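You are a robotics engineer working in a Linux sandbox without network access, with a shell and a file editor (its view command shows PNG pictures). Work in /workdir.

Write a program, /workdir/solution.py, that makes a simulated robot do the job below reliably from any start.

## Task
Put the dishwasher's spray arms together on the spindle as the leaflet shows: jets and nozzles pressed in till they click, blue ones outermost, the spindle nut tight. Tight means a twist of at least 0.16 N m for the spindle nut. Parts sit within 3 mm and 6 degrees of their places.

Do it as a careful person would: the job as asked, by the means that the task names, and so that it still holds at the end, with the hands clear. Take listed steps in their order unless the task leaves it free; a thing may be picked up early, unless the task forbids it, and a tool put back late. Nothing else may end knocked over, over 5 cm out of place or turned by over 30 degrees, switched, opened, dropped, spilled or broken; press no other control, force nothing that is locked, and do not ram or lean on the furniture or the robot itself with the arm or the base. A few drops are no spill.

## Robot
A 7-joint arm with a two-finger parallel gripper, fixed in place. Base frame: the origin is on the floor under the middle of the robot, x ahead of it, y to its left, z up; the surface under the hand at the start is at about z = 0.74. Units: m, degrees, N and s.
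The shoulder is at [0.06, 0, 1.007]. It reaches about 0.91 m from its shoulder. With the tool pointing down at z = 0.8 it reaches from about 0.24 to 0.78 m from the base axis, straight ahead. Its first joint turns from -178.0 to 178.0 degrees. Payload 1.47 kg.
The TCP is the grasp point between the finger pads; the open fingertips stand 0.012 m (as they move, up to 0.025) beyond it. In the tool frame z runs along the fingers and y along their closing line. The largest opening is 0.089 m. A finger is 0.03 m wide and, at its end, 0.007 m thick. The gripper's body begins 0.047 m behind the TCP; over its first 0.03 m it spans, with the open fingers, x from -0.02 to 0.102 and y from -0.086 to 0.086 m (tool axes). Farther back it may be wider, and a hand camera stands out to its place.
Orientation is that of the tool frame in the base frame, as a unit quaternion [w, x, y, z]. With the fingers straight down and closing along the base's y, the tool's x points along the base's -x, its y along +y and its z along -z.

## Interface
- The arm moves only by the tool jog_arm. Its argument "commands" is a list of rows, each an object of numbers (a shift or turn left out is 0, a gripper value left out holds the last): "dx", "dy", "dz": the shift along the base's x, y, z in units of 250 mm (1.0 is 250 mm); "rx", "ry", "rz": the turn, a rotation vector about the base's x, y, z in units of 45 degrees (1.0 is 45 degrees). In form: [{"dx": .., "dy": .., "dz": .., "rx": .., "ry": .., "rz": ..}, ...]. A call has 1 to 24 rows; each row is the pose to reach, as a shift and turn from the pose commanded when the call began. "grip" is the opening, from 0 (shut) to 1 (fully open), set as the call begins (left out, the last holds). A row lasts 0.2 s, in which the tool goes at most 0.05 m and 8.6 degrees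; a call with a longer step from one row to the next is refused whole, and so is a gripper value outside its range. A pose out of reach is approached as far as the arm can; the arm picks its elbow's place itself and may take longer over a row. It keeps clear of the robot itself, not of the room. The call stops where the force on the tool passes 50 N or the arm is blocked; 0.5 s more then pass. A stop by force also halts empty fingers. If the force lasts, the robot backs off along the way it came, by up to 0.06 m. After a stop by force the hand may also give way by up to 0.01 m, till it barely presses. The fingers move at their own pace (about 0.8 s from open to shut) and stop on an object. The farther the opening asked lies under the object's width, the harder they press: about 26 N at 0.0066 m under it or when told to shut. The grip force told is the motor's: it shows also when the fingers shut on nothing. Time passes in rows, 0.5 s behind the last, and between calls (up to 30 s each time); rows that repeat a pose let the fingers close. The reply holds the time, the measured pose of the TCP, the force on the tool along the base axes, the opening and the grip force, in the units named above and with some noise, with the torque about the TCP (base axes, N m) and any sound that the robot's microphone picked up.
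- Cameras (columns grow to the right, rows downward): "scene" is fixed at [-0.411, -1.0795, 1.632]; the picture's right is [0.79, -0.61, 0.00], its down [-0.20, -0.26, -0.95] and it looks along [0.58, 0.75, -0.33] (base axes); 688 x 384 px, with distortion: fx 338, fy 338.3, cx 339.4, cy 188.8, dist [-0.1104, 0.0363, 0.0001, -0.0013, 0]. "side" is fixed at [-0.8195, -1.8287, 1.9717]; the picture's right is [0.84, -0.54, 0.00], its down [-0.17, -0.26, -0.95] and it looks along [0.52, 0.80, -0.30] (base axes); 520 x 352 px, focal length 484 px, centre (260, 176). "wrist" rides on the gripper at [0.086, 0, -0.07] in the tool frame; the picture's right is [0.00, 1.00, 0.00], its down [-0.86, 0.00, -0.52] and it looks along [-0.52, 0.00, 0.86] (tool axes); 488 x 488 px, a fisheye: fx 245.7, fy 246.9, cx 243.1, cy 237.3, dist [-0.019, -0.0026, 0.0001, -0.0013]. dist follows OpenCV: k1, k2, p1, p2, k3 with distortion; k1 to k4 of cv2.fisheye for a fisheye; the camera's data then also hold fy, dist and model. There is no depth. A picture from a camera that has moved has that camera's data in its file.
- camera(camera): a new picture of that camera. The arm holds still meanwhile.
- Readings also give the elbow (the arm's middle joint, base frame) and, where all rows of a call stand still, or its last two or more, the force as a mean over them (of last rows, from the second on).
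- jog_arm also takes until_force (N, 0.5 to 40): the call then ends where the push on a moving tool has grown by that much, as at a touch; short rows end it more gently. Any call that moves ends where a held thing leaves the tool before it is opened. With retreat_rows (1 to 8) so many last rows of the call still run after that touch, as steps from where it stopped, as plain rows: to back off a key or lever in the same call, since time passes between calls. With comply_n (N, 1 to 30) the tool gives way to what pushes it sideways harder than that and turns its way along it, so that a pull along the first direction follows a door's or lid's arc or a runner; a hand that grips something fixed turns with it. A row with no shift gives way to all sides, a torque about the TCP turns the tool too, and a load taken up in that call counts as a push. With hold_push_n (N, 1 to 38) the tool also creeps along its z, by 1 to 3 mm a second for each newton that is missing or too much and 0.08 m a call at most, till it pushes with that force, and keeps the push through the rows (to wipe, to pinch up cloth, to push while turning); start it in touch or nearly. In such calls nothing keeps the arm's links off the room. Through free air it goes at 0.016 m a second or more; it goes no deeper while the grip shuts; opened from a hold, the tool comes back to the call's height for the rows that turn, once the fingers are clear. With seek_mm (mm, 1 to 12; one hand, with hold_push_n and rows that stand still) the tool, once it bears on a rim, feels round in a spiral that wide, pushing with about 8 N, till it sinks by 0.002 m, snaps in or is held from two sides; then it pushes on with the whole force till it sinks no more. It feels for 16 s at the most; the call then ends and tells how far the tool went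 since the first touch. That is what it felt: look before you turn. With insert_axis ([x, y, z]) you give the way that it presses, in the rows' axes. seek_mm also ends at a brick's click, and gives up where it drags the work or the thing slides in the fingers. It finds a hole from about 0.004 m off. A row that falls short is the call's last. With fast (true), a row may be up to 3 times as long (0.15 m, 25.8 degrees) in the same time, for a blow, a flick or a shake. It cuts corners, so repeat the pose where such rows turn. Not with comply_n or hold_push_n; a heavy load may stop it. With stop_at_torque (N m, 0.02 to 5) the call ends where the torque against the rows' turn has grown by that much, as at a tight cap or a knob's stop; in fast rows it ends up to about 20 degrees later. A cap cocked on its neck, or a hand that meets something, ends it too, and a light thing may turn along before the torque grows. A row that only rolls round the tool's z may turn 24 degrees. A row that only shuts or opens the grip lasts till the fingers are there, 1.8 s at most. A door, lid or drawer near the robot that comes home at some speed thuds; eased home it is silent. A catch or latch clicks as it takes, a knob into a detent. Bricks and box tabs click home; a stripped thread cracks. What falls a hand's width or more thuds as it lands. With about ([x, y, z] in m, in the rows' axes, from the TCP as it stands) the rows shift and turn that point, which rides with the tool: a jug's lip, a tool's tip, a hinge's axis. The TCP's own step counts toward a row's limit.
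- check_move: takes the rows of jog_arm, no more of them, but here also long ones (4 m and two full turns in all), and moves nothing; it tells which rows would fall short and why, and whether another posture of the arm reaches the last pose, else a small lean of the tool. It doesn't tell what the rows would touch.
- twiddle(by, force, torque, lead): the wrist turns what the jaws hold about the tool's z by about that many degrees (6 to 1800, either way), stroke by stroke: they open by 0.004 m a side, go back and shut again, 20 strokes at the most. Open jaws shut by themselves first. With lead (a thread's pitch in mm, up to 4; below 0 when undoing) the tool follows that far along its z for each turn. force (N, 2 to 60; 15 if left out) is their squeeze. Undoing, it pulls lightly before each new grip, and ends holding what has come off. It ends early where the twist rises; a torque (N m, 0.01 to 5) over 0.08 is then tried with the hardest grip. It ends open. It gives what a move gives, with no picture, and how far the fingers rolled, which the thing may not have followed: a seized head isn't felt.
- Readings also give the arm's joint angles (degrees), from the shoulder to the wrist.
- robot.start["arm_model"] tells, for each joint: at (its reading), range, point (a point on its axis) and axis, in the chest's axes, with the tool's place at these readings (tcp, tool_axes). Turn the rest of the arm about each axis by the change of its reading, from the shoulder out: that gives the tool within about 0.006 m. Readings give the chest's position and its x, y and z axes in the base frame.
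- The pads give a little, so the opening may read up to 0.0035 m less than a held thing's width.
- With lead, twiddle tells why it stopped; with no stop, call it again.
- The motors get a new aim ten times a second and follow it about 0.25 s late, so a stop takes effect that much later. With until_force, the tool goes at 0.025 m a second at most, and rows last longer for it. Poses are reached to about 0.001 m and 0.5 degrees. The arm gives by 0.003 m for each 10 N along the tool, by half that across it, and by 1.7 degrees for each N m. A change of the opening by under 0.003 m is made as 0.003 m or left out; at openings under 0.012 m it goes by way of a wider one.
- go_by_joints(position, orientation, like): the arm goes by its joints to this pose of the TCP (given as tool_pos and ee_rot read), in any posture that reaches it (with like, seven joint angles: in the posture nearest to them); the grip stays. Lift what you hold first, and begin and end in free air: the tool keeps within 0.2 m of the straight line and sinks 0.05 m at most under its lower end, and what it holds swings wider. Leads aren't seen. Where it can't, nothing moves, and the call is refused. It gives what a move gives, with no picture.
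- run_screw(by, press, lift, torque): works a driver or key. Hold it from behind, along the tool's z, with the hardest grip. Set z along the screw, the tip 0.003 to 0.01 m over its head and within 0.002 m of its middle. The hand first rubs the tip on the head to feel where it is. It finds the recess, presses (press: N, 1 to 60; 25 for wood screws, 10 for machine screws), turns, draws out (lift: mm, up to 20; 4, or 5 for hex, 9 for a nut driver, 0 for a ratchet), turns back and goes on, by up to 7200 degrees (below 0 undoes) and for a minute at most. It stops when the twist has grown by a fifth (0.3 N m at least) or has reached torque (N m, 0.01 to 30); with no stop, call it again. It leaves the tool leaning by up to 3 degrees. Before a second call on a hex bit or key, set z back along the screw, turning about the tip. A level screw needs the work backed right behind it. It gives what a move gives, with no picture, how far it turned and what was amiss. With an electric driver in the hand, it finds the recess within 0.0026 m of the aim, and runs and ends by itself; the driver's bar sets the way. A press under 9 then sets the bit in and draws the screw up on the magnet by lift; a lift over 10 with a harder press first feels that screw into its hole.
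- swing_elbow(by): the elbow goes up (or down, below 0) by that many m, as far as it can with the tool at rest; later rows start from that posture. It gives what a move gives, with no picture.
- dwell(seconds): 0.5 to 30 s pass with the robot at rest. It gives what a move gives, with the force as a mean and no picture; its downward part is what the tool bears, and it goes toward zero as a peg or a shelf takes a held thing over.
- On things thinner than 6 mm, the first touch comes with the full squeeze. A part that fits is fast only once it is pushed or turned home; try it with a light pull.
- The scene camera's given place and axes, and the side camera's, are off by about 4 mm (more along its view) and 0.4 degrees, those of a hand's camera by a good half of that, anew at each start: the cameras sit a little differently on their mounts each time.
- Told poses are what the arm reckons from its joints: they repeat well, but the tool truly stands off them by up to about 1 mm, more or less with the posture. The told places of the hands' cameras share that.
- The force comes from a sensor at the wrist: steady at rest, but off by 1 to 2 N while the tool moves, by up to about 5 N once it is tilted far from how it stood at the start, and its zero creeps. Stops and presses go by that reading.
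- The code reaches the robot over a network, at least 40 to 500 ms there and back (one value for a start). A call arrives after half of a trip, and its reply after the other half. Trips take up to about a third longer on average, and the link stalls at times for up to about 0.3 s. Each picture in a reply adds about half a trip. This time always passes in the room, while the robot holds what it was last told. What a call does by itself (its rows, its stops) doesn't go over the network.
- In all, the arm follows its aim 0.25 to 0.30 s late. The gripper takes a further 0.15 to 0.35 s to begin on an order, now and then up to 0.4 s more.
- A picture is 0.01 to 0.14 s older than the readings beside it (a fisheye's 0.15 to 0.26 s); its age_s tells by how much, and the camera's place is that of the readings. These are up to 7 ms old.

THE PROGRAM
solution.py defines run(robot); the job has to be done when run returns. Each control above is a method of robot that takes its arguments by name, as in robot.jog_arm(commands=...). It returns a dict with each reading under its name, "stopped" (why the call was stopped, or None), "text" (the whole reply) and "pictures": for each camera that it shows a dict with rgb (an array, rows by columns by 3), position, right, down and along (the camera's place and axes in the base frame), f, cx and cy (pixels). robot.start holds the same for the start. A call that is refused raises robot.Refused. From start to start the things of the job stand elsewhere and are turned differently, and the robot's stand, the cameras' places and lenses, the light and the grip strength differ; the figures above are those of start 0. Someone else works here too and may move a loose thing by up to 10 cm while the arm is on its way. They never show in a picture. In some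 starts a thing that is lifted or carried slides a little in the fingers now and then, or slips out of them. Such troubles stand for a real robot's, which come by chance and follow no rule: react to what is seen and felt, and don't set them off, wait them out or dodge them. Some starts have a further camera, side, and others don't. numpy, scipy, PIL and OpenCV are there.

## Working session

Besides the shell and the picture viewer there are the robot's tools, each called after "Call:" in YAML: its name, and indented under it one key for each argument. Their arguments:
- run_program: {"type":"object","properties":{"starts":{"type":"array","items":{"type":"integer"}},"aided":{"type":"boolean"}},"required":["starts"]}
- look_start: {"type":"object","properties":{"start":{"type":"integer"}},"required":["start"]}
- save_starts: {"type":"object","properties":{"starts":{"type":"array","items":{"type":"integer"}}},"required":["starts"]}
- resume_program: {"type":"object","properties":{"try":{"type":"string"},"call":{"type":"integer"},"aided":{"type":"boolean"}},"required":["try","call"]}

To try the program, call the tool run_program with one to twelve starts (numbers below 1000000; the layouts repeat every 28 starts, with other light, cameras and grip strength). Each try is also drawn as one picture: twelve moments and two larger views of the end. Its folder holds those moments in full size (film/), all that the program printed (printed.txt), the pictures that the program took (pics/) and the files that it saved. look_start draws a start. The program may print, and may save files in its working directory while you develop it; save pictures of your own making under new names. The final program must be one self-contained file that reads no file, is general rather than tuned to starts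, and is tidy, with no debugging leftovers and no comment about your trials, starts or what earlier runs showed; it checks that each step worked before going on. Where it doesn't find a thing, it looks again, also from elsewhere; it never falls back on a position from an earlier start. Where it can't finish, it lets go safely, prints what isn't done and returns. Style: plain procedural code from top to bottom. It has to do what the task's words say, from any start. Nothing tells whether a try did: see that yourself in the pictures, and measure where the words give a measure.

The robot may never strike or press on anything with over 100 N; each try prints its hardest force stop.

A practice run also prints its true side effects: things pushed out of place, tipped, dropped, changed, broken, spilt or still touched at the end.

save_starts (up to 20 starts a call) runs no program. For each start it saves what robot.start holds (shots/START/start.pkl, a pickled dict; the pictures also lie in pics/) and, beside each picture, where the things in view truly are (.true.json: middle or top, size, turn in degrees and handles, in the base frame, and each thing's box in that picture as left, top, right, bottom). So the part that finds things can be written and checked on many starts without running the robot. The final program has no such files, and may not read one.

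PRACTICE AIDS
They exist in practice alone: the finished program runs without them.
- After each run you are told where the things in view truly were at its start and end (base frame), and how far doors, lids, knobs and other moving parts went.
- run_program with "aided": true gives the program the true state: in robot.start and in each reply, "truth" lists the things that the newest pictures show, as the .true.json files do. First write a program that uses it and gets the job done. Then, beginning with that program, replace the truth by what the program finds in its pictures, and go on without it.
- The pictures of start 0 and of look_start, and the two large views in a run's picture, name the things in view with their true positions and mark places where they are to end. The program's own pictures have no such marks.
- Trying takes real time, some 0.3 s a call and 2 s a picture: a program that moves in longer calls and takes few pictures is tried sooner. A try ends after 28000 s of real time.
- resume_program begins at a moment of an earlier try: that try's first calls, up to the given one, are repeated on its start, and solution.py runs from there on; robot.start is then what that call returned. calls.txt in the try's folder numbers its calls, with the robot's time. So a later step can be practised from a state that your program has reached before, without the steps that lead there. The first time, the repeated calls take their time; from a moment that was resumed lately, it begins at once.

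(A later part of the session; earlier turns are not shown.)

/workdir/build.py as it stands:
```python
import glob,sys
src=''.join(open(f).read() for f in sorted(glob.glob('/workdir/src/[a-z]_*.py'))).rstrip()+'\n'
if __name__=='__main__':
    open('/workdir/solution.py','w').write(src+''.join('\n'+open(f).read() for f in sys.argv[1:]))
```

```bash
cd /workdir && cat src/g_move.py src/h_plan.py src/i_survey.py
```

```text
# ---------------------------------------------------------------- moving

def command(name, aim=None, **arguments):
    """Gives the robot one order and keeps its readings, and the pose that the next rows will count from."""
    robot = WORLD['robot']
    try:
        WORLD['now'] = reply = getattr(robot, name)(**arguments)
    except robot.Refused as refusal:
        raise Refusal(f'the robot refused {name}: {refusal}') from None
    WORLD['aim'] = aim if aim and not reply['stopped'] else pose()
    return reply


def pose():
    w, x, y, z = WORLD['now']['ee_rot']
    return np.array(WORLD['now']['tool_pos']), Rotation.from_quat([x, y, z, w]).as_matrix()


def joints():
    return np.array(WORLD['now']['joint angles'])


def look():
    return make_view(WORLD['robot'].camera(camera='wrist')['pictures']['wrist'], pose()[0], WORLD['now']['width'])


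def row(shift=np.zeros(3), turn=np.zeros(3)):
    return dict(zip(('dx', 'dy', 'dz', 'rx', 'ry', 'rz'), map(float, np.r_[shift / 0.25, turn / 45])))


def grip(width):
    return command('jog_arm', WORLD['aim'], commands=[row()], grip=float(np.clip(width / WIDEST, 0, 1)))['width']


def line(p, R=None, step=0.04, **options):
    """Goes straight to a pose. With until_force a touch may end it early; then the answer is True."""
    R, corrected = WORLD['aim'][1] if R is None else R, False
    while True:
        start, facing = WORLD['aim']
        shift, turn = p - start, turn_of(R @ facing.T)
        needed = int(max(1, np.ceil(norm(shift) / step), np.ceil(norm(turn) / 8)))
        count = min(needed, 23)
        rows = [row(shift * i / needed, turn * i / needed) for i in [*range(1, count + 1), count]]
        aim = start + shift * count / needed, turned(turn * count / needed) @ facing
        stopped = command('jog_arm', aim, commands=rows, **options)['stopped']
        if stopped and 'until_force' in options and 'force' in stopped:
            return True
        error = norm(pose()[0] - aim[0])
        if stopped or error > (0.005 if corrected else 0.015) + 0.0015 * options.get('until_force', 0):
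            raise Trouble(stopped or 'the arm fell short of its aim')
        if error > 0.0018 and not corrected and not options:
            WORLD['aim'], corrected = pose(), True
        elif count == needed:
            return False


def by_joints(q):
    """Turns all joints evenly toward a posture, for as long as the tool stays near a straight line; True once it is there."""
    for share in (1, 0.5, 0.25, 0.1):
        leg = joints() + share * (q - joints())
        path, (p, R, _) = forward(np.linspace(joints(), leg, 21))[0], forward(leg)
        if norm(path - np.linspace(path[0], p, 21)).max() < 0.12 and path[:, 2].min() > min(path[0, 2], p[2]) - 0.03:
            x, y, z, w = map(float, Rotation.from_matrix(R).as_quat())
            try:
                stopped = command('go_by_joints', (p, R), position=p.tolist(), orientation=[w, x, y, z], like=leg.tolist())['stopped']
            except Refusal:
                continue
            if stopped or norm(pose()[0] - p) > 0.01:
                raise Trouble(stopped or 'the arm fell short of its aim')
            return share == 1
    line(p, R)
    return False


def route(p, R, q):
    """A way from here to a posture that keeps the arm, the hand and its load clear of everything, rising as far as it takes.

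    Returns the posture to rise to in a straight line, if any, and those to pass by the joints.
    """
    among, (start, turn), held, now = solids(), pose(), WORLD['held'], joints()
    hand = hand_balls(WORLD['now']['width'])
    balls = np.vstack([hand, part_balls(held)]) if held else hand

    def way_out(at, facing, near, height):
        if height < at[2] + 0.003:
            return near
        for inward in (0, 0.4, 1, 2):
            end = at + (height - at[2]) * (Z - inward * unit(at * [1, 1, 0]))
            posture = best_posture(end, facing, among, near, 1 / 10)[0]
            gaps = hand_gap(np.linspace(at, end, 15), facing, hand, among)
            if posture is not None and norm(posture - near) < 75 and posture[3] > min(near[3], 40) and gaps.min() > min(gaps[0], 0.004) - MM:
                return posture
        return None

    def sweep_gap(a, b):
        path = np.linspace(a, b, int(np.abs(b - a).max() / 2) + 3)
        return min(hand_gap(*forward(path)[:2], balls, among).min(), arm_gap(path, among).min())

    heights = (0, 0.86, 0.9, 0.94, 1.0, 1.06)
    outs, ins = [way_out(start, turn, now, z) for z in heights], [way_out(p, R, q, z) for z in heights]
    middle, tucked = (np.array([heading(start + p), lean, 0, 105 - lean, 0, 70, (now[6] + q[6]) / 2]) for lean in (15, -15))
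    ends = sorted({(id(a), id(b)): (i + j, a, b) for i, a in enumerate(outs) for j, b in enumerate(ins)
                   if a is not None and b is not None}.values(), key=lambda end: end[0])
    for margin, via in ((0.028, []), (0.028, [middle]), (0.028, [tucked]), (0.015, []), (0.015, [tucked])):
        for _, first, last in ends:
            stops = [first, *via, last]
            if all(sweep_gap(a, b) > margin for a, b in zip(stops, stops[1:])):
                return None if first is now else first, stops[1:]
    raise Trouble('there is no clear way')


def travel(p, R, q=None):
    """Goes to a pose in free air. The way is checked anew after each leg, as the arm has a say in its posture."""
    q = best_posture(p, R, solids(), joints())[0] if q is None else q
    if q is None:
        raise Trouble('a pose is out of reach')
    for _ in range(14):
        rise, stops = route(p, R, q)
        if rise is not None:
            line(forward(rise)[0])
        elif by_joints(stops[0]) and len(stops) == 1:
            if stops[0] is not q:
                line(p, R)
            return
    raise Trouble('the arm does not get there')

# ---------------------------------------------------------------- choosing grasps

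HOVER = 0.06
STRAIN = 9.0


def is_upright(part):
    return part['R'][2, 2] > 0.7


def is_lying(part):
    return abs(part['R'][2, 2]) < 0.7


def hull_of_part(part):
    return np.vstack([hull_of(solid) for solid in solids_of(part)])


def floor_under(part):
    """The height of the top that a part rests on."""
    lowest = part['p'][2] if is_upright(part) else hull_of_part(part)[:, 2].min()
    return lowest if lowest > TABLE + 0.005 else TABLE


def holds(part, skew):
    """Where the pads can meet a part: that point, the width there and the tool's heading."""
    kind, p, R = part['kind'], part['p'], part['R']
    if kind in ARMS:
        return [(p + R @ [x * MM, 0, ARMS[kind]['deck'] * 0.7 * MM], girth(kind), heading(R[:, 0]) + turn)
                for x in (0, 12, -12, 26, -26) for turn in (0, 180)]
    bottom, top = PROFILES[kind][0][1] * MM, PROFILES[kind][-1][1] * MM
    if not is_lying(part):
        return [(p + R[:, 2] * top * (0.7 if is_upright(part) else 0.35), girth(kind), yaw) for yaw in range(0, 360, 15)]
    yaw, middle = heading(R[:, 2]), middle_of(part)
    if skew:
        spans = [(turn, (hull_of_part(part) - middle) @ rot(2, turn)[:, 1]) for turn in range(0, 360, 15)]
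        return [(middle + rot(2, turn)[:, 1] * (span.max() + span.min()) / 2, round(np.ptp(span), 3), turn) for turn, span in spans]
    return ([(p + R[:, 2] * (0.0066 if kind in PLUGS else top / 2), girth(kind), yaw + turn) for turn in (0, 180)]
            + [(middle, top - bottom, yaw + turn) for turn in (90, 270)])


def fingertips(width):
    return corners((-0.0155, -width / 2 - 0.007, tip_of(width)), (0.0155, width / 2 + 0.007, tip_of(width)))


def grasps(part, among, skew):
    """Grasps that keep the fingers off everything else, each with its cost; the arm's reach is not yet weighed."""
    found, floor = [], floor_under(part)
    rolls = (0, 6, -6, 12, -12) if (part['kind'] in ARMS or is_lying(part)) and not skew else (0,)
    for spot, width, yaw in holds(part, skew):
        for pitch, roll, inset in itertools.product((-10, -5, 0, 12, 25, 38, 50), rolls, (5, 10, 15, 25)):
            R = tool(yaw, pitch, roll)
            p = spot - R @ [(inset - 15) * MM, 0, tip_of(width)]
            lowest = (p + fingertips(width + 0.004) @ R.T)[:, 2].min()
            depth = (lowest - floor - 0.001) / -R[2, 2]
            if depth > 0.0025:
                cost = (roll / 6) ** 2 + max(0.0055 - depth, 0) / 0.001 + (pitch / 60) ** 2 + abs(inset - 15) / 20
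                if part['kind'] in ARMS:
                    cost += (norm((spot - part['p'])[:2]) / 0.02) ** 2
                found.append(dict(p=p + R[:, 2] * min(depth, 0.022), R=R, width=width, cost=cost, skew=skew))
    others, kept = [s for s in among if s is not WORLD['fixed']['table']], []
    for width in {g['width'] for g in found}:
        group = [g for g in found if g['width'] == width]
        p, R = np.array([g['p'] for g in group]), np.array([g['R'] for g in group])
        off_table = hand_gap(p, R, hand_balls(width)[-14:], [WORLD['fixed']['table']]) > 0.004
        for play in (0.014, 0.007):
            gap = np.min([hand_gap(p + z * Z, R, hand_balls(width + play), others) for z in (0, 0.01, 0.025, 0.04, HOVER)], 0)
            kept += [dict(g, open=width + play, cost=g['cost'] + (play < 0.01) + (max(0.006 - room, 0) / 0.003) ** 2)
                     for g, room, fine in zip(group, gap, off_table) if fine and room > (0.003 if play > 0.01 else 0.0008)]
    return sorted(kept, key=lambda g: g['cost'])


def strain_at(p, R, among, rise, near=None, limit=STRAIN):
    """The posture for hovering over a pose, and the strain of coming down from there."""
    q, high = best_posture(p + rise * Z, R, among, near)
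    if high > limit:
        return None, np.inf
    low, strain = best_posture(p, R, among, q, 1 / 10)
    return (q, max(high, strain)) if strain <= limit and norm(low - q) < 60 else (None, np.inf)


def swing(a, b):
    """The least turn that takes direction a to b."""
    return turned(unit(np.cross(a, b)) * angle_between(a, b))


def gripped(part, p, R):
    """A part's pose in the frame of a tool that shuts on it at p, R: the pads centre it and turn it square."""
    held = dict(part, p=(part['p'] - p) @ R, R=R.T @ part['R'], down=-Z @ R)
    middle, side, axis = middle_of(held), held['R'][:, 1], held['R'][:, 2]
    if part['kind'] in ARMS:
        turn = swing(side, Y * np.sign(side[1]))
    else:
        turn = swing(axis, axis * [1, 0, 1] if abs(axis[1]) < 0.8 else Y * np.sign(axis[1]))
    return dict(held, p=middle * [1, 0, 1] + turn @ (held['p'] - middle), R=turn @ held['R'])


def hand_for(held, p, R):
    """The tool's pose that brings a held part to p, R."""
    turn = R @ held['R'].T
    return p - turn @ held['p'], turn


def can_seat(held):
    """Whether a grasp leaves the part's seating face free and lets the camera look down on it."""
    axis, tips = held['R'][:, 2], fingertips(girth(held['kind']))
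    if held['kind'] == 'nut':
        return axis[2] < -0.998 and abs(held['p'][0]) < 0.002
    level = abs(axis[1]) < 0.25 and axis[0] > -0.1 and axis[2] < 0.1
    return level and ((tips * [1, 0, 1] - held['p']) @ axis).min() > 0.0004


def deliveries(held, seat, among, least=0.0015, limit=STRAIN):
    """The turns about a seat's axis in which the hand can bring a held part down on it, each with its cost and posture."""
    balls, found = hand_balls(girth(held['kind']) + 0.008), []
    balls[:, 3] -= 0.003 * (balls[:, 3] < 0.004)
    outward = heading(seat['R'].T @ seat['p']) - heading(held['R'].T @ (X + Z))
    for spin in (0, 180) if held['kind'] in ARMS else outward + np.arange(-90, 91, 15):
        R = seat['R'] @ rot(2, spin)
        p, turn = hand_for(held, seat['p'], R)
        gap = hand_gap(p + np.linspace(0, seat['rise'], 8)[:, None] * Z, turn, balls, among).min()
        pressed = hand_gap(*hand_for(held, seat['p'] - seat['sag'] * Z, seat['tilt'] @ R), balls, seat['beside'])
        if min(gap, pressed) > least:
            q, strain = strain_at(p, turn, among, seat['rise'], limit=limit)
            if q is not None:
                found.append((strain + (max(0.012 - pressed, 0) / 0.006) ** 2 + (max(0.004 - gap, 0) / 0.003) ** 2, R, q))
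    return found


def plan(part, among, weigh=lambda held: 0, skew=False):
    """The cheapest grasp, with the cost of what follows it given by weigh; None if there is none."""
    best, tried, body = None, 0, part_balls(part)
    if hand_gap(np.arange(0.03, 0.15, 0.01)[:, None] * Z, EYE3, body, among).min() < -0.003:
        return None
    for grasp in grasps(part, among, skew):
        if tried > 60 or (best and grasp['cost'] > best['total'] - 2):
            break
        if any(norm(grasp['p'] - p) < 0.008 and norm(turn_of(grasp['R'] @ R.T)) < 20 for p, R in WORLD['failed']):
            continue
        after = weigh(gripped(part, grasp['p'], grasp['R']))
        if np.isfinite(after) and not (best and grasp['cost'] + after > best['total']):
            q, strain = strain_at(grasp['p'], grasp['R'], among, HOVER, joints())
            tried += bool(best)
            if q is not None and not (best and grasp['cost'] + after + strain >= best['total']):
                best = dict(grasp, q=q, total=grasp['cost'] + after + strain)
    return best


def plan_direct(part, seat, among):
    """A grasp in which the part can go straight to its seat."""
    strains = {}

    def weigh(held):
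        if not can_seat(held):
            return np.inf
        key = tuple(np.round(np.r_[held['p'] * 300, held['R'][:, 2] * 20]))
        if key not in strains:
            strains[key] = min((way[0] for way in deliveries(held, seat, among)), default=np.inf)
        return strains[key]

    return plan(part, among, weigh)



# ---------------------------------------------------------------- looking around

def camera_over(x, y, z, pitch, yaw=0.0):
    R = tool(yaw, pitch)
    return np.array([x, y, z]) - R @ CAMERA_AT, R


def close_views(views, p, most=4):
    ranked = sorted(views, key=lambda view: -worth(view, p))
    return ranked[:1] + [view for view in ranked[1:most] if worth(view, p) > 0.1]


def locate(kind, views, low, high, yaws, avoid, model=None):
    """Finds a big thing by its outline and measures it."""
    score, p, R = search(kind, views, low, high, yaws, avoid)
    note('locate', kind, score)
    if score < 0.45:
        raise Trouble(f'the {model or kind} is not to be seen')
    freedoms = shifts(3 * MM, X, Y) + shifts(0.3 * MM, Z) + turns(2, Z) * (len(yaws) > 1)
    p, R, _ = fit(model or kind, p, R, close_views(views, p), freedoms)
    return dict(kind=model or kind, p=p, R=R)


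def map_fixtures(views):
    fixed = WORLD['fixed']
    rack = locate('rack', views, (0.45, -0.4), (0.85, 0.6), range(-8, 9, 2), ())
    fixed['rack'] = block(rack['p'] + 0.008 * Z, (0.125, 0.045, 0.008), rack['R'])
    spindle = locate('foot', views, (0.45, rack['p'][1] - 0.5), (0.85, rack['p'][1]), [0], [fixed['rack']], 'spindle')
    fixed.update({f'spindle {i}': solid for i, solid in enumerate(solids_of(spindle))})
    WORLD['spindle'] = p = np.r_[spindle['p'][:2], TABLE]
    WORLD['area'] = np.array([0.28, p[1] - 0.47]), np.array([0.98, p[1] + 0.47])


def map_arms(views, kinds):
    for kind in kinds:
        avoid = [solid for name, solid in WORLD['fixed'].items() if name != 'table']
        avoid += [solid for part in WORLD['parts'] if part['kind'] in ARMS for solid in solids_of(part)]
        WORLD['parts'].append(locate(kind, views, *WORLD['area'], np.arange(0, 180, 1.5), avoid))


def map_surroundings(views):
    """Enters the leaflet, which leans back behind the spindle, and the work places to either side."""
    x, y, _ = WORLD['spindle']
    avoid = [solid for solid in solids() if solid is not WORLD['fixed']['table']]
    _, p, R = search('leaflet', views, (x + 0.1, y - 0.3), (1.0, y + 0.2), range(-10, 11), avoid)
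    lean = rot(1, 30)
    WORLD['fixed']['leaflet'] = block(p + R @ lean @ [0.045, 0, 0.15], (0.05, 0.22, 0.16), R @ lean)
    for side, name in ((1, 'left'), (-1, 'right')):
        WORLD['fixed'][f'things {name}'] = block((x + 0.05, y + side * 0.77, TABLE), (0.19, 0.3, 0.05))
        WORLD['fixed'][f'leaflet {name}'] = block((x + 0.14, y + side * 0.79, TABLE) + lean @ [0.05, 0, 0.15], (0.05, 0.3, 0.16), lean)


def scan(again):
    """Pictures of the whole work place from two rows of places above it; from other places when it is looked at again."""
    x, y, _ = WORLD['spindle']
    rows = (((0.03, 1.03, 15), (-0.17, 1.03, 18)), ((0.08, 1.0, 15), (-0.22, 0.99, 25)))[again % 2]
    asides = ((-0.3, -0.08, 0.14, 0.34), (-0.36, -0.19, 0.03, 0.22, 0.4))[again % 2]
    grip(WIDEST)
    views = []
    for (ahead, z, pitch), order in zip(rows, (1, -1)):
        for aside in asides[::order]:
            across = np.clip(y + aside, -0.42, 0.45)
            p, R = camera_over(min(x + ahead, np.sqrt(0.85 ** 2 - across ** 2)), across, z, pitch)
            (line if views else travel)(p, R)
            views.append(look())
    return views


def first_look():
    """Calibrates the camera from high above the table, and finds the spindle and the rack."""
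    WORLD['fixed']['unseen'] = block((0.75, 0, TABLE), (0.5, 1.5, 0.15))
    grip(WIDEST)
    pictures = []
    for x, y in ((0.6, -0.15), (0.6, 0.2), (0.62, 0.4), (0.68, 0), (0.6, -0.35)):
        (line if pictures else travel)(*camera_over(x, y, 1.12, 15))
        pictures.append((WORLD['robot'].camera(camera='wrist')['pictures']['wrist'], pose()[0], WORLD['now']['width']))
        if len(pictures) > 1:
            try:
                calibrate([make_view(*picture) for picture in pictures], WORLD['now']['width'])
                map_fixtures([make_view(*picture) for picture in pictures])
            except Trouble:
                continue
            del WORLD['fixed']['unseen']
            return
    raise Trouble('the spindle is not to be seen')


def survey(views):
    """Finds all the parts that are not yet in place."""
    WORLD['parts'] = mounted = [part for part in WORLD['parts'] if part.get('mounted')]
    if not mounted:
        map_fixtures(views)
    map_arms(views, [kind for kind in ARMS if not mounted_part(kind)])
    if 'leaflet' not in WORLD['fixed']:
        map_surroundings(views)
    WORLD['parts'] += [part for part in small_parts(views, *WORLD['area']) if part['merit'] > 1.1]


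def measure_arm(arm, views):
    """Measures how a mounted arm has turned and tilted on the spindle."""
    seat, facing, seen = seat_on_spindle(arm['kind'])['p'], heading(arm['R'][:, 0]), []
    WIRES['mounted arm'] = arm_edges(arm['kind'], arm['filled'])
    above = [solid for part in WORLD['parts'] if part.get('mounted') and STACK[part['kind']] > STACK[arm['kind']] for solid in solids_of(part)]
    for view in close_views(views, seat, 2):
        seen.append(dict(view, clear=view['clear'].copy()))
        for solid in above:
            blot(seen[-1]['clear'], view, hull_of(solid, 0.001))
    for turns_tried in (range(-4, 5, 2), range(-90, 90, 2)):
        tries = []
        for R in rot(2, facing + np.array(turns_tried)):
            freedoms = shifts(0.7 * MM, X, Y) + shifts(0.3 * MM, Z) + turns(3, Z) + turns(1, R[:, 1]) + turns(0.5, R[:, 0])
            tries.append(fit('mounted arm', seat, R, seen, freedoms, (5, 3, 2, 1.5, 1.5)))
        p, R, support = max(tries, key=lambda t: t[2])
        note('arm', arm['kind'], support, (p - seat) / MM, heading(R[:, 0]), R[2, :2] * 57.3)
        if support > 0.55:
            break
    if support < 0.4:
        raise Trouble(f"the {arm['kind']} is not to be seen on the spindle")
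    arm.update(p=p, R=R)


def mounted_arms():
    return [arm for arm in map(mounted_part, ARMS) if arm]


def look_at_arms():
    """Measures the mounted arms from above; turning one drags the other along."""
    x, y, _ = WORLD['spindle']
    grip(WIDEST)
    travel(*camera_over(x - 0.03, y, 1.06, 15))
    views = [look()]
    for arm in mounted_arms()[::-1]:
        measure_arm(arm, views)
    return views


def mounted_part(kind):
    return next((part for part in WORLD['parts'] if part['kind'] == kind and part.get('mounted')), None)


def forget(part):
    WORLD['parts'] = [other for other in WORLD['parts'] if other is not part]


def refresh(view, centre, reach):
    """Brings the small loose parts around a place up to date with a new picture."""
    fresh = [part for part in small_parts([view], centre - reach - 0.02, centre + reach + 0.02) if part['merit'] > 1.1]
    for part in list(WORLD['parts']):
        if part['kind'] in ARMS or part.get('mounted'):
            continue
        spot = middle_of(part)
        same = next((new for new in fresh if new['kind'] == part['kind'] and norm(middle_of(new) - spot) < 0.012), None)
        flat, counts = top_view(view, TINT_OF[part['kind']], level_grid(spot - 0.012, spot + 0.012, MM, spot[2]))
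        if same:
            fresh = [new for new in fresh if new is not same]
            if same['merit'] > part['merit'] - 0.15 or norm(spot - centre) < 0.012:
                part.update(same)
        elif norm((spot - centre)[:2]) < reach and counts.mean() > 0.6 and (flat * counts).mean() < 0.15:
            forget(part)
    WORLD['parts'] += [new for new in fresh if new['merit'] > 1.35 and clearance(middle_of(new)[None], 0, solids()) > 0]
```

```bash
cd /workdir && cat src/j_job.py
```

```text
# ---------------------------------------------------------------- taking and laying down

STACK = {'ring': 35, 'wide arm': 45, 'spacer': 69, 'narrow arm': 93, 'nut': 119}
HEADINGS = {'wide arm': 90, 'narrow arm': 60}


def loose_parts(kind=None):
    return [part for part in WORLD['parts'] if not part.get('mounted') and kind in (None, part['kind'])]


def level_frame(part):
    """A frame on the part's middle that only turns about the vertical, as far as the part's shape shows that turn."""
    axis = part['R'][:, 0] if part['kind'] in ARMS else part['R'][:, 2] if is_lying(part) else X
    return np.r_[middle_of(part)[:2], 0], rot(2, heading(axis))


def follow(grasp, before, part):
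    """The grasp, shifted and turned as the part has been found to be."""
    (a, A), (b, B) = level_frame(before), level_frame(part)
    return dict(grasp, p=b + B @ A.T @ (grasp['p'] - a), R=B @ A.T @ grasp['R'])


def look_again(part, view):
    """Brings a part and the small ones around it up to date; one that has gone calls for a new survey."""
    if part['kind'] in ARMS:
        freedoms = resting_freedoms(part['kind'], part['R'])
        part['p'], part['R'], support = fit(part['kind'], part['p'], part['R'], [view], freedoms, (6, 4, 3, 2, 1.5))
        note('arm again', support)
        if support < 0.5:
            forget(part)
    refresh(view, middle_of(part), 0.06)
    if not any(part is other for other in WORLD['parts']):
        raise Trouble(f"the {part['kind']} is no longer where it was")


def take(part, grasp):
    """Picks a part up. If it does not lie as was thought, that is noted and the answer is False."""
    note('TAKE', part['kind'], middle_of(part) / MM, 'axis', part['R'][:, 2], 'tool', grasp['R'][:, 2], 'total', grasp['total'], grasp['skew'])
    if abs(WORLD['now']['width'] - grasp['open']) > 0.002:
        grip(grasp['open'])
    travel(grasp['p'] + HOVER * Z, grasp['R'], grasp['q'])
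    before, above = dict(part), look()
    look_again(part, above)
    if norm(middle_of(part) - middle_of(before)) > 0.005 or angle_between(part['R'][:, 2], before['R'][:, 2]) > 15:
        note('changed', middle_of(part) / MM, part['R'][:, 2])
        return False
    grasp, others = follow(grasp, before, part), [s for s in solids([part]) if s is not WORLD['fixed']['table']]
    if hand_gap(grasp['p'] + np.linspace(0, HOVER, 7)[:, None] * Z, grasp['R'], hand_balls(grasp['open']), others).min() < -0.0003:
        note('no room')
        return False
    line(grasp['p'] + 0.035 * Z, grasp['R'])
    touched = line(grasp['p'], grasp['R'], step=0.005, until_force=5)
    if pose()[0][2] > grasp['p'][2] + 0.003:
        WORLD['failed'].append((grasp['p'], grasp['R']))
        raise Trouble(f"the hand met something on its way down to the {part['kind']}")
    before, beside = dict(part), look()
    beside['clear'] = beside['open']
    freedoms = resting_freedoms(part['kind'], part['R']) + shifts(MM, Z)
    support = fit(part['kind'], part['p'], part['R'], [beside], freedoms)[2]
    p, R, _ = fit(part['kind'], part['p'], part['R'], [above, beside], freedoms)
    note('beside', support, (p - part['p']) / MM, angle_between(part['R'][:, 2], R[:, 2]))
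    if support > 0.45 and norm((p - part['p'])[:2]) < 0.003:
        part.update(p=p, R=R)
        grasp = follow(grasp, before, part)
        if not touched and norm(grasp['p'] - WORLD['aim'][0]) > 0.7 * MM:
            line(grasp['p'], grasp['R'])
        if (0.012 if grasp['skew'] else grasp['width'] - 0.004) < grip(0) < grasp['width'] + 0.003:
            forget(part)
            WORLD['held'] = dict(gripped(part, *pose()), width=WORLD['now']['width'])
            line(WORLD['aim'][0] + 0.03 * Z)
            return True
        grip(grasp['open'])
    WORLD['failed'].append((grasp['p'], grasp['R']))
    line(pose()[0] + HOVER * Z)
    look_again(part, look())
    return False


def held_pose():
    p, R = pose()
    return p + R @ WORLD['held']['p'], R @ WORLD['held']['R']


def let_go(play=0.008):
    WORLD['held'] = None
    grip(WORLD['now']['width'] + play)


def seat_on_spindle(kind):
    return dict(p=WORLD['spindle'] + STACK[kind] * MM * Z, R=rot(2, HEADINGS.get(kind, 0)), rise=(142 - STACK[kind]) * MM,
                sag=0, tilt=EYE3, beside=[])


def seat_in_arm(arm, hole):
    """A hole in a mounted arm. Under a push there the arm tips on its hub, so that the hole sags and tilts outward."""
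    sizes, outward = ARMS[arm['kind']], arm['R'][:, 0] * np.sign(hole[0])
    return dict(p=arm['p'] + arm['R'] @ hole, R=arm['R'], rise=0.025, outward=outward,
                sag=sizes['tips'] * (abs(hole[0]) - sizes['hub'] * MM), tilt=swing(Z, Z + sizes['tips'] * outward),
                beside=[WORLD['fixed']['table']] + [solid for other in mounted_arms() if other is not arm for solid in solids_of(other)])


def arms_to_come(kind):
    """The solids of the arms, with their jets, that go on the spindle before a part of this kind has its turn."""
    earlier = list(COUNTS)[:list(COUNTS).index(kind)]
    return [solid for arm in ARMS if arm in earlier and not mounted_part(arm)
            for solid in solids_of(dict(seat_on_spindle(arm), kind=arm, filled=holes_of(arm)))]


def ways_to_lay(held):
    """Poses of the tool that lay a held part on free table in front of the spindle, the nearest first."""
    kind, axis, down = held['kind'], held['R'][:, 2], held['down']
    if kind in PLUGS and abs(axis @ down) > 0.5:
        down = unit(Z - axis * axis[2] + 1e-3 * X)
    elif kind not in PLUGS and abs(axis[2]) > 0.5:
        down = axis * np.sign(axis[2])
    if down[2] < 0.6:
        down = 0.6 * Z + 0.8 * unit(down * [1, 1, 0])
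    (x, y, _), (here, facing) = WORLD['spindle'], pose()
    spots = level_grid((0.38, y - 0.36), (x - 0.06, y + 0.37), 0.02, TABLE).reshape(-1, 3)
    others, body, ways = [s for s in solids() if s is not WORLD['fixed']['table']], part_balls(held), []
    for yaw in range(0, 360, 30):
        R = tool(yaw) @ swing(down, Z)
        lowest = (np.vstack([hull_of_part(held), fingertips(held['width'])]) @ R.T)[:, 2].min()
        places = spots - R @ middle_of(held) * [1, 1, 0] - lowest * Z
        room = hand_gap(places, R, body, others)
        cost = (norm(places - here) / 0.2 + norm(turn_of(R @ facing.T)) / 120 + (0.05 - room) / 0.015
                + np.maximum(np.abs(norm(spots[:, :2]) - 0.52) - 0.08, 0) / 0.04 + np.maximum(spots[:, 0] - x + 0.14, 0) / 0.04)
        ways += [(c, p, R) for c, p, gap in zip(cost, places, room) if gap > 0.012]
    return sorted(ways, key=lambda way: way[0])


def lay_down():
    """Lays the held part where the hand can get at it later on."""
    held, among = WORLD['held'], solids()
    later, balls = among + arms_to_come(held['kind']), np.vstack([hand_balls(held['width'] + 0.014), part_balls(held)])
    above = [solid for solid in later if solid is not WORLD['fixed']['table']]
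    for _, p, R in ways_to_lay(held)[:400]:
        if hand_gap(p + np.linspace(0, 0.1, 6)[:, None] * Z, R, balls, above).min() < 0.008:
            continue
        q, strain = strain_at(p, R, among, 0.035, joints())
        laid = dict(held, p=p + R @ held['p'], R=R @ held['R'])
        if strain < 4 and plan(laid, later):
            break
    else:
        raise Trouble(f"there is no free place for the {held['kind']}")
    travel(p + 0.035 * Z, R, q)
    view = look()
    measure_held(view)
    refresh(view, middle_of(laid), 0.05)
    if hand_gap(p, R, balls, [s for part in loose_parts() for s in solids_of(part)]) < 0.002:
        raise Trouble('something has been put in the way')
    line(p - 0.002 * Z, R, step=0.004, until_force=5)
    p, R = held_pose()
    if hull_of_part(dict(held, p=p, R=R))[:, 2].min() > TABLE + 0.006:
        raise Trouble('something has been put in the way')
    let_go(0.012)
    WORLD['parts'].append(dict(kind=held['kind'], p=p, R=R, merit=0))
    line(pose()[0] + 0.04 * Z)


def turn_arm(arm, headings):
    """Takes a mounted arm by one end and turns it on the spindle, to the first of these headings that the hand can manage."""
    axle, width, end = np.r_[arm['p'][:2], 0], girth(arm['kind']), (ARMS[arm['kind']]['reach'] - 20) * MM
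    among, ways = solids([arm]), []
    for to in headings:
        by = wrapped(2 * (to - heading(arm['R'][:, 0]))) / 2
        sweep = rot(2, np.linspace(0, by, int(abs(by) / 8) + 2))
        for x, yaw, pitch in itertools.product((0.08, -0.08, 0.11, -0.11, end, -end), (0, 180), (0, 25, -10)):
            R = tool(heading(arm['R'][:, 0]) + yaw, pitch)
            p = arm['p'] + arm['R'] @ [x, 0, 0.008] - R[:, 2] * tip_of(width)
            path, facings = axle + sweep @ (p - axle), sweep @ R
            if min(hand_gap(path + z * Z, facings, hand_balls(width + 0.016), among).min() for z in (0, 0.02, 0.04)) > 0.003:
                q, strain = strain_at(p, R, among, 0.04, joints())
                final, last = best_posture(path[-1], facings[-1], among, q, 1 / 10)
                if q is not None and last < STRAIN and norm(final - q) < 30 + 1.5 * abs(by):
                    ways.append((max(strain, last) + abs(pitch) / 20 - 10 * abs(x), path, facings, q))
        if ways:
            break
    else:
        raise Trouble(f"the hand cannot turn the {arm['kind']}")
    _, path, facings, q = min(ways, key=lambda way: way[0])
    grip(width + 0.016)
    travel(path[0] + 0.04 * Z, facings[0], q)
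    if line(path[0], step=0.005, until_force=5) or abs(grip(0) - width) > 0.003:
        raise Trouble(f"the {arm['kind']} could not be taken")
    for p, R in zip(path[1:], facings[1:]):
        line(p, R)
    arm['R'] = sweep[-1] @ arm['R']
    grip(width + 0.016)
    line(path[-1] + 0.04 * Z)
    look_at_arms()


def any_grasp(part, among):
    return plan(part, among) or (is_lying(part) and plan(part, among, skew=True))


def move_aside(part):
    """Lays a part elsewhere; if the hand cannot get at it, what is in the way is moved or turned first."""
    grasp = any_grasp(part, solids([part]))
    if not grasp:
        arms = mounted_arms()
        if arms and any_grasp(part, solids([part, *arms])):
            bearing = heading(middle_of(part) - WORLD['spindle'])
            look_at_arms()
            for arm in arms:
                if abs(wrapped(2 * (heading(arm['R'][:, 0]) - bearing))) < 100:
                    turn_arm(arm, bearing + np.array([90, 60, -60, 45, -45]))
            grasp = any_grasp(part, solids([part]))
    if not grasp:
        gaps = [(clearance(middle_of(part)[None], 0, solids_of(other)), other) for other in loose_parts() if other is not part]
        near = [other for gap, other in sorted(gaps, key=lambda pair: pair[0]) if gap < 0.05]
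        for other in sorted(near, key=lambda other: not any_grasp(part, solids([part, other]))):
            grasp = any_grasp(other, solids([other]))
            if grasp:
                part = other
                break
        else:
            raise Trouble(f"the hand cannot get at the {part['kind']}")
    if take(part, grasp):
        lay_down()


def square_arms():
    """Turns the mounted arms to the headings that the leaflet shows."""
    for arm in mounted_arms():
        if abs(wrapped(2 * (heading(arm['R'][:, 0]) - HEADINGS[arm['kind']]))) > 2 * 3:
            turn_arm(arm, [HEADINGS[arm['kind']]])


def clear_the_way():
    """Lays aside the parts that the arms would put out of reach once they are on the spindle."""
    for _ in range(20):
        for part in loose_parts():
            if part['kind'] != 'wide arm' and not part.get('handy'):
                grasp = plan(part, solids([part]) + arms_to_come(part['kind']))
                part['handy'] = bool(grasp) and (grasp['total'] < 3 or grasp['total'] < plan(part, solids([part]))['total'] + 1.5)
                if not part['handy']:
                    move_aside(part)
                    break
        else:
            return


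def fetch(kind, seat):
    """Takes a part of this kind in a grasp that suits its seat; one that lies badly is first laid elsewhere."""
    for _ in range(6):
        parts = sorted(loose_parts(kind), key=lambda part: abs(norm(part['p'][:2]) - 0.52))
        if not parts:
            raise Trouble(f'no {kind} is to be seen')
        for part in parts:
            grasp = plan_direct(part, seat, solids([part]))
            if grasp:
                break
        if not grasp:
            move_aside(parts[0])
            square_arms()
        elif take(part, grasp):
            return
    raise Trouble(f'no {kind} could be taken')


# ---------------------------------------------------------------- putting parts in place

def measure_held(view):
    """Measures how the held part sits in the fingers. What slides, slides down: across the picture and away from the camera."""
    held, tries = WORLD['held'], []
    seen = dict(view, eye=WORLD['eye'], axes=WORLD['axes'], clear=view['open'])
    ray = unit(middle_of(held) - WORLD['eye'])
    across = np.cross(ray, Y)
    for slide in (0, 3, -3, 6, -6, 9, -9):
        loose = 3 if slide else 1
        freedoms = shifts(loose * MM, across) + shifts((1.5 if slide else 0.2) * MM, ray) + shifts(0.4 * MM, Y) + turns(loose, Y) + turns(1, X, Z)
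        p, R, support = fit(held['kind'], held['p'] + slide * MM * across, held['R'], [seen], freedoms)
        tries.append((support - 0.12 * (loose > 1), p, R))
    support, p, R = max(tries, key=lambda t: t[0])
    note('held', held['kind'], np.array([t[0] for t in tries]), (p - held['p']) / MM, turn_of(R @ held['R'].T), 'at', p / MM, R[:, 2] * 100)
    if support > 0.3:
        held['p'], held['R'] = p, R
    note(check_held())


def carry(seat):
    """Brings the held part over its seat, and takes a picture there."""
    held = WORLD['held']
    ways = deliveries(held, seat, solids(), -0.0005, 1.5 * STRAIN)
    if not ways:
        raise Trouble(f"the {held['kind']} cannot be brought to its place in this grasp")
    _, R, q = min(ways, key=lambda way: way[0] + norm(way[2] - joints()) / 150)
    travel(*hand_for(held, seat['p'] + seat['rise'] * Z, R), q)
    view = look()
    measure_held(view)
    return view


def aimed(p, axis=Z):
    """The tool's pose that puts the held part at p with its axis along the given one, by the least turn."""
    R = WORLD['aim'][1] @ WORLD['held']['R']
    return hand_for(WORLD['held'], p, swing(R[:, 2], axis) @ R)


def height_over(p):
    return held_pose()[0][2] - p[2]


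def thread_on(kind):
    """Lowers a ring, an arm or a sleeve down the spindle to its seat."""
    seat = seat_on_spindle(kind)
    fetch(kind, seat)
    carry(seat)
    line(*aimed(seat['p'] + (seat['rise'] - 0.008) * Z))
    for _ in range(3):
        line(np.r_[WORLD['aim'][0][:2], pose()[0][2] - height_over(seat['p']) - 0.003], step=0.005, until_force=7)
        note('seated', (held_pose()[0] - seat['p']) / MM)
        if height_over(seat['p']) < 0.003:
            turn = wrapped(2 * (heading(held_pose()[1][:, 0]) - heading(seat['R'][:, 0]))) / 2
            WORLD['parts'].append(dict(kind=kind, p=seat['p'], R=rot(2, turn) @ seat['R'], mounted=True, filled=[]))
            let_go(0.012)
            line(pose()[0] + 0.03 * Z)
            return
        command('jog_arm', commands=[row()] * 2, hold_push_n=6, seek_mm=4, insert_axis=[0, 0, -1])
    raise Trouble(f'the {kind} sticks on the spindle')


def heard(sound):
    return any(text.startswith('heard') and sound in text for text in WORLD['now']['text'].split('\n'))


def push_home(kind, arm, hole):
    """Presses a jet or a nozzle that stands in its hole with the shut fingertips, till it clicks."""
    seat, among, ways = seat_in_arm(arm, hole), solids([arm]), []
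    axis = seat['tilt'] @ Z
    above = (PROFILES[kind][-1][1] * MM + tip_of(0)) * axis
    for yaw in range(0, 360, 30):
        p, R = seat['p'] + above - seat['sag'] * Z, seat['tilt'] @ tool(yaw)
        q, strain = strain_at(p, R, among, seat['sag'] + 0.035, joints())
        ways.append((strain + 2 * abs(R[:, 0] @ seat['outward']) + max(0.01 - hand_gap(p, R, hand_balls(0), among), 0) / MM, R, q))
    _, R, q = min(ways, key=lambda way: way[0])
    grip(0)
    travel(seat['p'] + above + 0.035 * Z, R, q)
    measure_arm(arm, [look()])
    start = seat_in_arm(arm, hole)['p'] + above + 0.013 * Z
    line(start, R)
    for force in (22, 30, 37):
        line(WORLD['aim'][0] - 0.045 * Z, step=0.002, until_force=force)
        clicked = heard('snap')
        if clicked:
            break
    line(pose()[0] + (seat['sag'] + 0.008) * Z, step=0.004)
    line(start + 0.025 * Z)
    views = [look()]
    measure_arm(arm, views)
    if not clicked and standing_proud(kind, arm, hole, views) > 0.002:
        raise Trouble(f'the {kind} does not click')
    arm['filled'].append(hole)


def standing_proud(kind, arm, hole, views):
    """How far a jet or a nozzle stands proud of its hole; without end if there is none."""
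    seat, profile = seat_in_arm(arm, hole)['p'], PROFILES[kind]
    PROFILES['head'], RIMS['head'] = [(r, h) for r, h in profile[3:]], RIMS[kind]
    freedoms = shifts(0.5 * MM, X, Y) + shifts(1.5 * MM, Z) + turns(1.5, X, Y)
    p, _, support = max((fit('head', seat + h * MM * Z, EYE3, close_views(views, seat, 2), freedoms) for h in (0, 2.5, 5, 7.5)), key=lambda t: t[2])
    note('proud', kind, support, (p - seat) / MM)
    return p[2] - seat[2] if support > 0.5 else np.inf


def press_in(kind, arm, hole):
    """Sets a jet or a nozzle into its hole and presses till it clicks."""
    fetch(kind, seat_in_arm(arm, hole))
    view = carry(seat_in_arm(arm, hole))
    for farther in (0, 0, 1.5, -1.5, 3, -3):
        measure_arm(arm, [view])
        seat = seat_in_arm(arm, hole)
        spot = seat['p'] + 0.7 * MM * seat['outward'] + farther * MM * unit((held_pose()[0] - view['eye']) * [1, 1, 0])
        line(*aimed(spot + 0.016 * Z, seat['tilt'] @ Z))
        line(WORLD['aim'][0] - (0.024 + seat['sag']) * Z, step=0.003, until_force=8)
        note('high', height_over(spot - seat['sag'] * Z) / MM)
        if heard('snap') or height_over(spot - seat['sag'] * Z) < 0.0078:
            break
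        line(pose()[0] + (seat['sag'] + 0.015) * Z)
        view = look()
        measure_held(view)
    else:
        raise Trouble(f'the {kind} does not find its hole')
    if not heard('snap'):
        line(WORLD['aim'][0] - 0.04 * Z, step=0.002, until_force=21)
    clicked, flip = heard('snap'), round((heading(arm['R'][:, 0]) - HEADINGS[arm['kind']]) / 180)
    if clicked or abs(heading(arm['R'][:, 0]) - HEADINGS[arm['kind']] - 180 * flip) < 3:
        arm.update(p=seat_on_spindle(arm['kind'])['p'], R=rot(2, HEADINGS[arm['kind']] + 180 * flip))
    if clicked:
        arm['filled'].append(hole)
    p, R = aimed(seat_in_arm(arm, hole)['p'])
    line(p, R, step=0.005)
    if not clicked:
        if not line(p - 0.007 * seat['outward'], step=0.002, until_force=4):
            raise Trouble(f'the {kind} is not in its hole')
        line(p, R)
    let_go()
    line(WORLD['aim'][0] + 0.03 * Z)
    if not clicked:
        push_home(kind, arm, hole)


def nut_height(guess):
    """How high the nut stands on the spindle, by a picture taken between the open fingers."""
    view = look()
    freedoms = shifts(0.5 * MM, X, Y) + shifts(2 * MM, Z) + turns(1, X, Y)
    p, _, support = max((fit('nut', WORLD['spindle'] + (guess + h * MM) * Z, EYE3, [view], freedoms) for h in (0, 3, -3, 6, -6)), key=lambda t: t[2])
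    note('nut height', support, (p - WORLD['spindle']) / MM)
    return p[2] - TABLE if support > 0.35 else np.inf


def screw_on():
    """Sets the nut on the spindle's thread and turns it till it is tight."""
    seat = seat_on_spindle('nut')
    fetch('nut', seat)
    carry(seat)
    line(*aimed(seat['p'] + 0.011 * Z))
    for _ in range(3):
        line(WORLD['aim'][0] - (height_over(seat['p']) + 0.005) * Z, step=0.002, until_force=4)
        note('nut', (held_pose()[0] - seat['p']) / MM)
        if height_over(seat['p']) < 0.0035:
            break
        command('jog_arm', commands=[row()] * 2, hold_push_n=5, seek_mm=3, insert_axis=[0, 0, -1])
    else:
        raise Trouble('the nut does not go onto the spindle')
    WORLD['held'] = None
    for _ in range(4):
        stopped = command('twiddle', by=1260, lead=1.25, torque=0.28)['stopped']
        height = nut_height(pose()[0][2] - TABLE - tip_of(girth('nut')) - 0.002)
        show('nut')
        if stopped and 'twist' in stopped:
            break
    WORLD['parts'].append(dict(kind='nut', p=WORLD['spindle'] + 0.112 * Z, R=EYE3, mounted=True))
    line(pose()[0] + 0.04 * Z)


# ---------------------------------------------------------------- the job

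def steps():
    """The leaflet's steps, each as the part's kind and, for a jet or a nozzle, its arm and hole."""
    wide, narrow = holes_of('wide arm'), holes_of('narrow arm')
    return ([('ring', None, None), ('wide arm', None, None)]
            + [('grey jet', 'wide arm', hole) for hole in wide[:4]] + [('blue jet', 'wide arm', hole) for hole in wide[4:]]
            + [('spacer', None, None), ('narrow arm', None, None)]
            + [('nozzle', 'narrow arm', hole) for hole in narrow] + [('nut', None, None)])


def do_step(kind, arm, hole):
    if kind == 'wide arm':
        clear_the_way()
    if kind in ('spacer', 'nut'):
        views = look_at_arms()
        for other in mounted_arms():
            for filled in holes_of(other['kind']):
                standing_proud('nozzle' if other['kind'] == 'narrow arm' else 'grey jet', other, filled, views)
        square_arms()
    if kind == 'nut':
        screw_on()
    elif arm:
        press_in(kind, mounted_part(arm), hole)
    else:
        thread_on(kind)


def recover(again):
    """Frees the hand after a step has gone wrong, and looks at everything anew."""
    command('dwell', seconds=1)
    if WORLD['held'] and WORLD['now']['width'] < WORLD['held']['width'] - 0.004:
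        WORLD['held'] = None
    if not WORLD['held'] and WORLD['now']['grip_force'] > 5:
        grip(WORLD['now']['width'] + 0.012)
    if pose()[0][2] < TABLE + 0.17:
        line(pose()[0] + 0.03 * Z, step=0.01)
    if WORLD['held']:
        lay_down()
    views = scan(again)
    for arm in mounted_arms()[::-1]:
        measure_arm(arm, views)
    survey(views)
    note(overview())


def run(robot):
    WORLD.update(robot=robot, now=robot.start, eye=CAMERA_AT, axes=CAMERA_AXES, parts=[], held=None, failed=[],
                 fixed={'table': block((0.65, 0, TABLE - 0.1), (0.42, 1.5, 0.1))})
    WORLD['aim'] = pose()
    first_look()
    survey(scan(0))
    note(overview())
    for step in steps():
        for attempt in range(5):
            try:
                if attempt:
                    recover(attempt - 1)
                note('STEP', step)
                do_step(*step)
                break
            except Trouble as trouble:
                print(f'{step[0]}: {trouble}')
        else:
            return
    look_at_arms()
```

```bash
cd /workdir && python3 build.py dev.py && python3 -c "import ast;ast.parse(open('solution.py').read())" && nproc && free -g && df -h /workdir | tail -1 && du -sh runs
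```

```text
2
               total        used        free      shared  buff/cache   available
Mem:               3           0           3           0           0           3
Swap:              0           0           0
/dev/vda        252G  2.5G   79G   4% /
1.1G	runs
```

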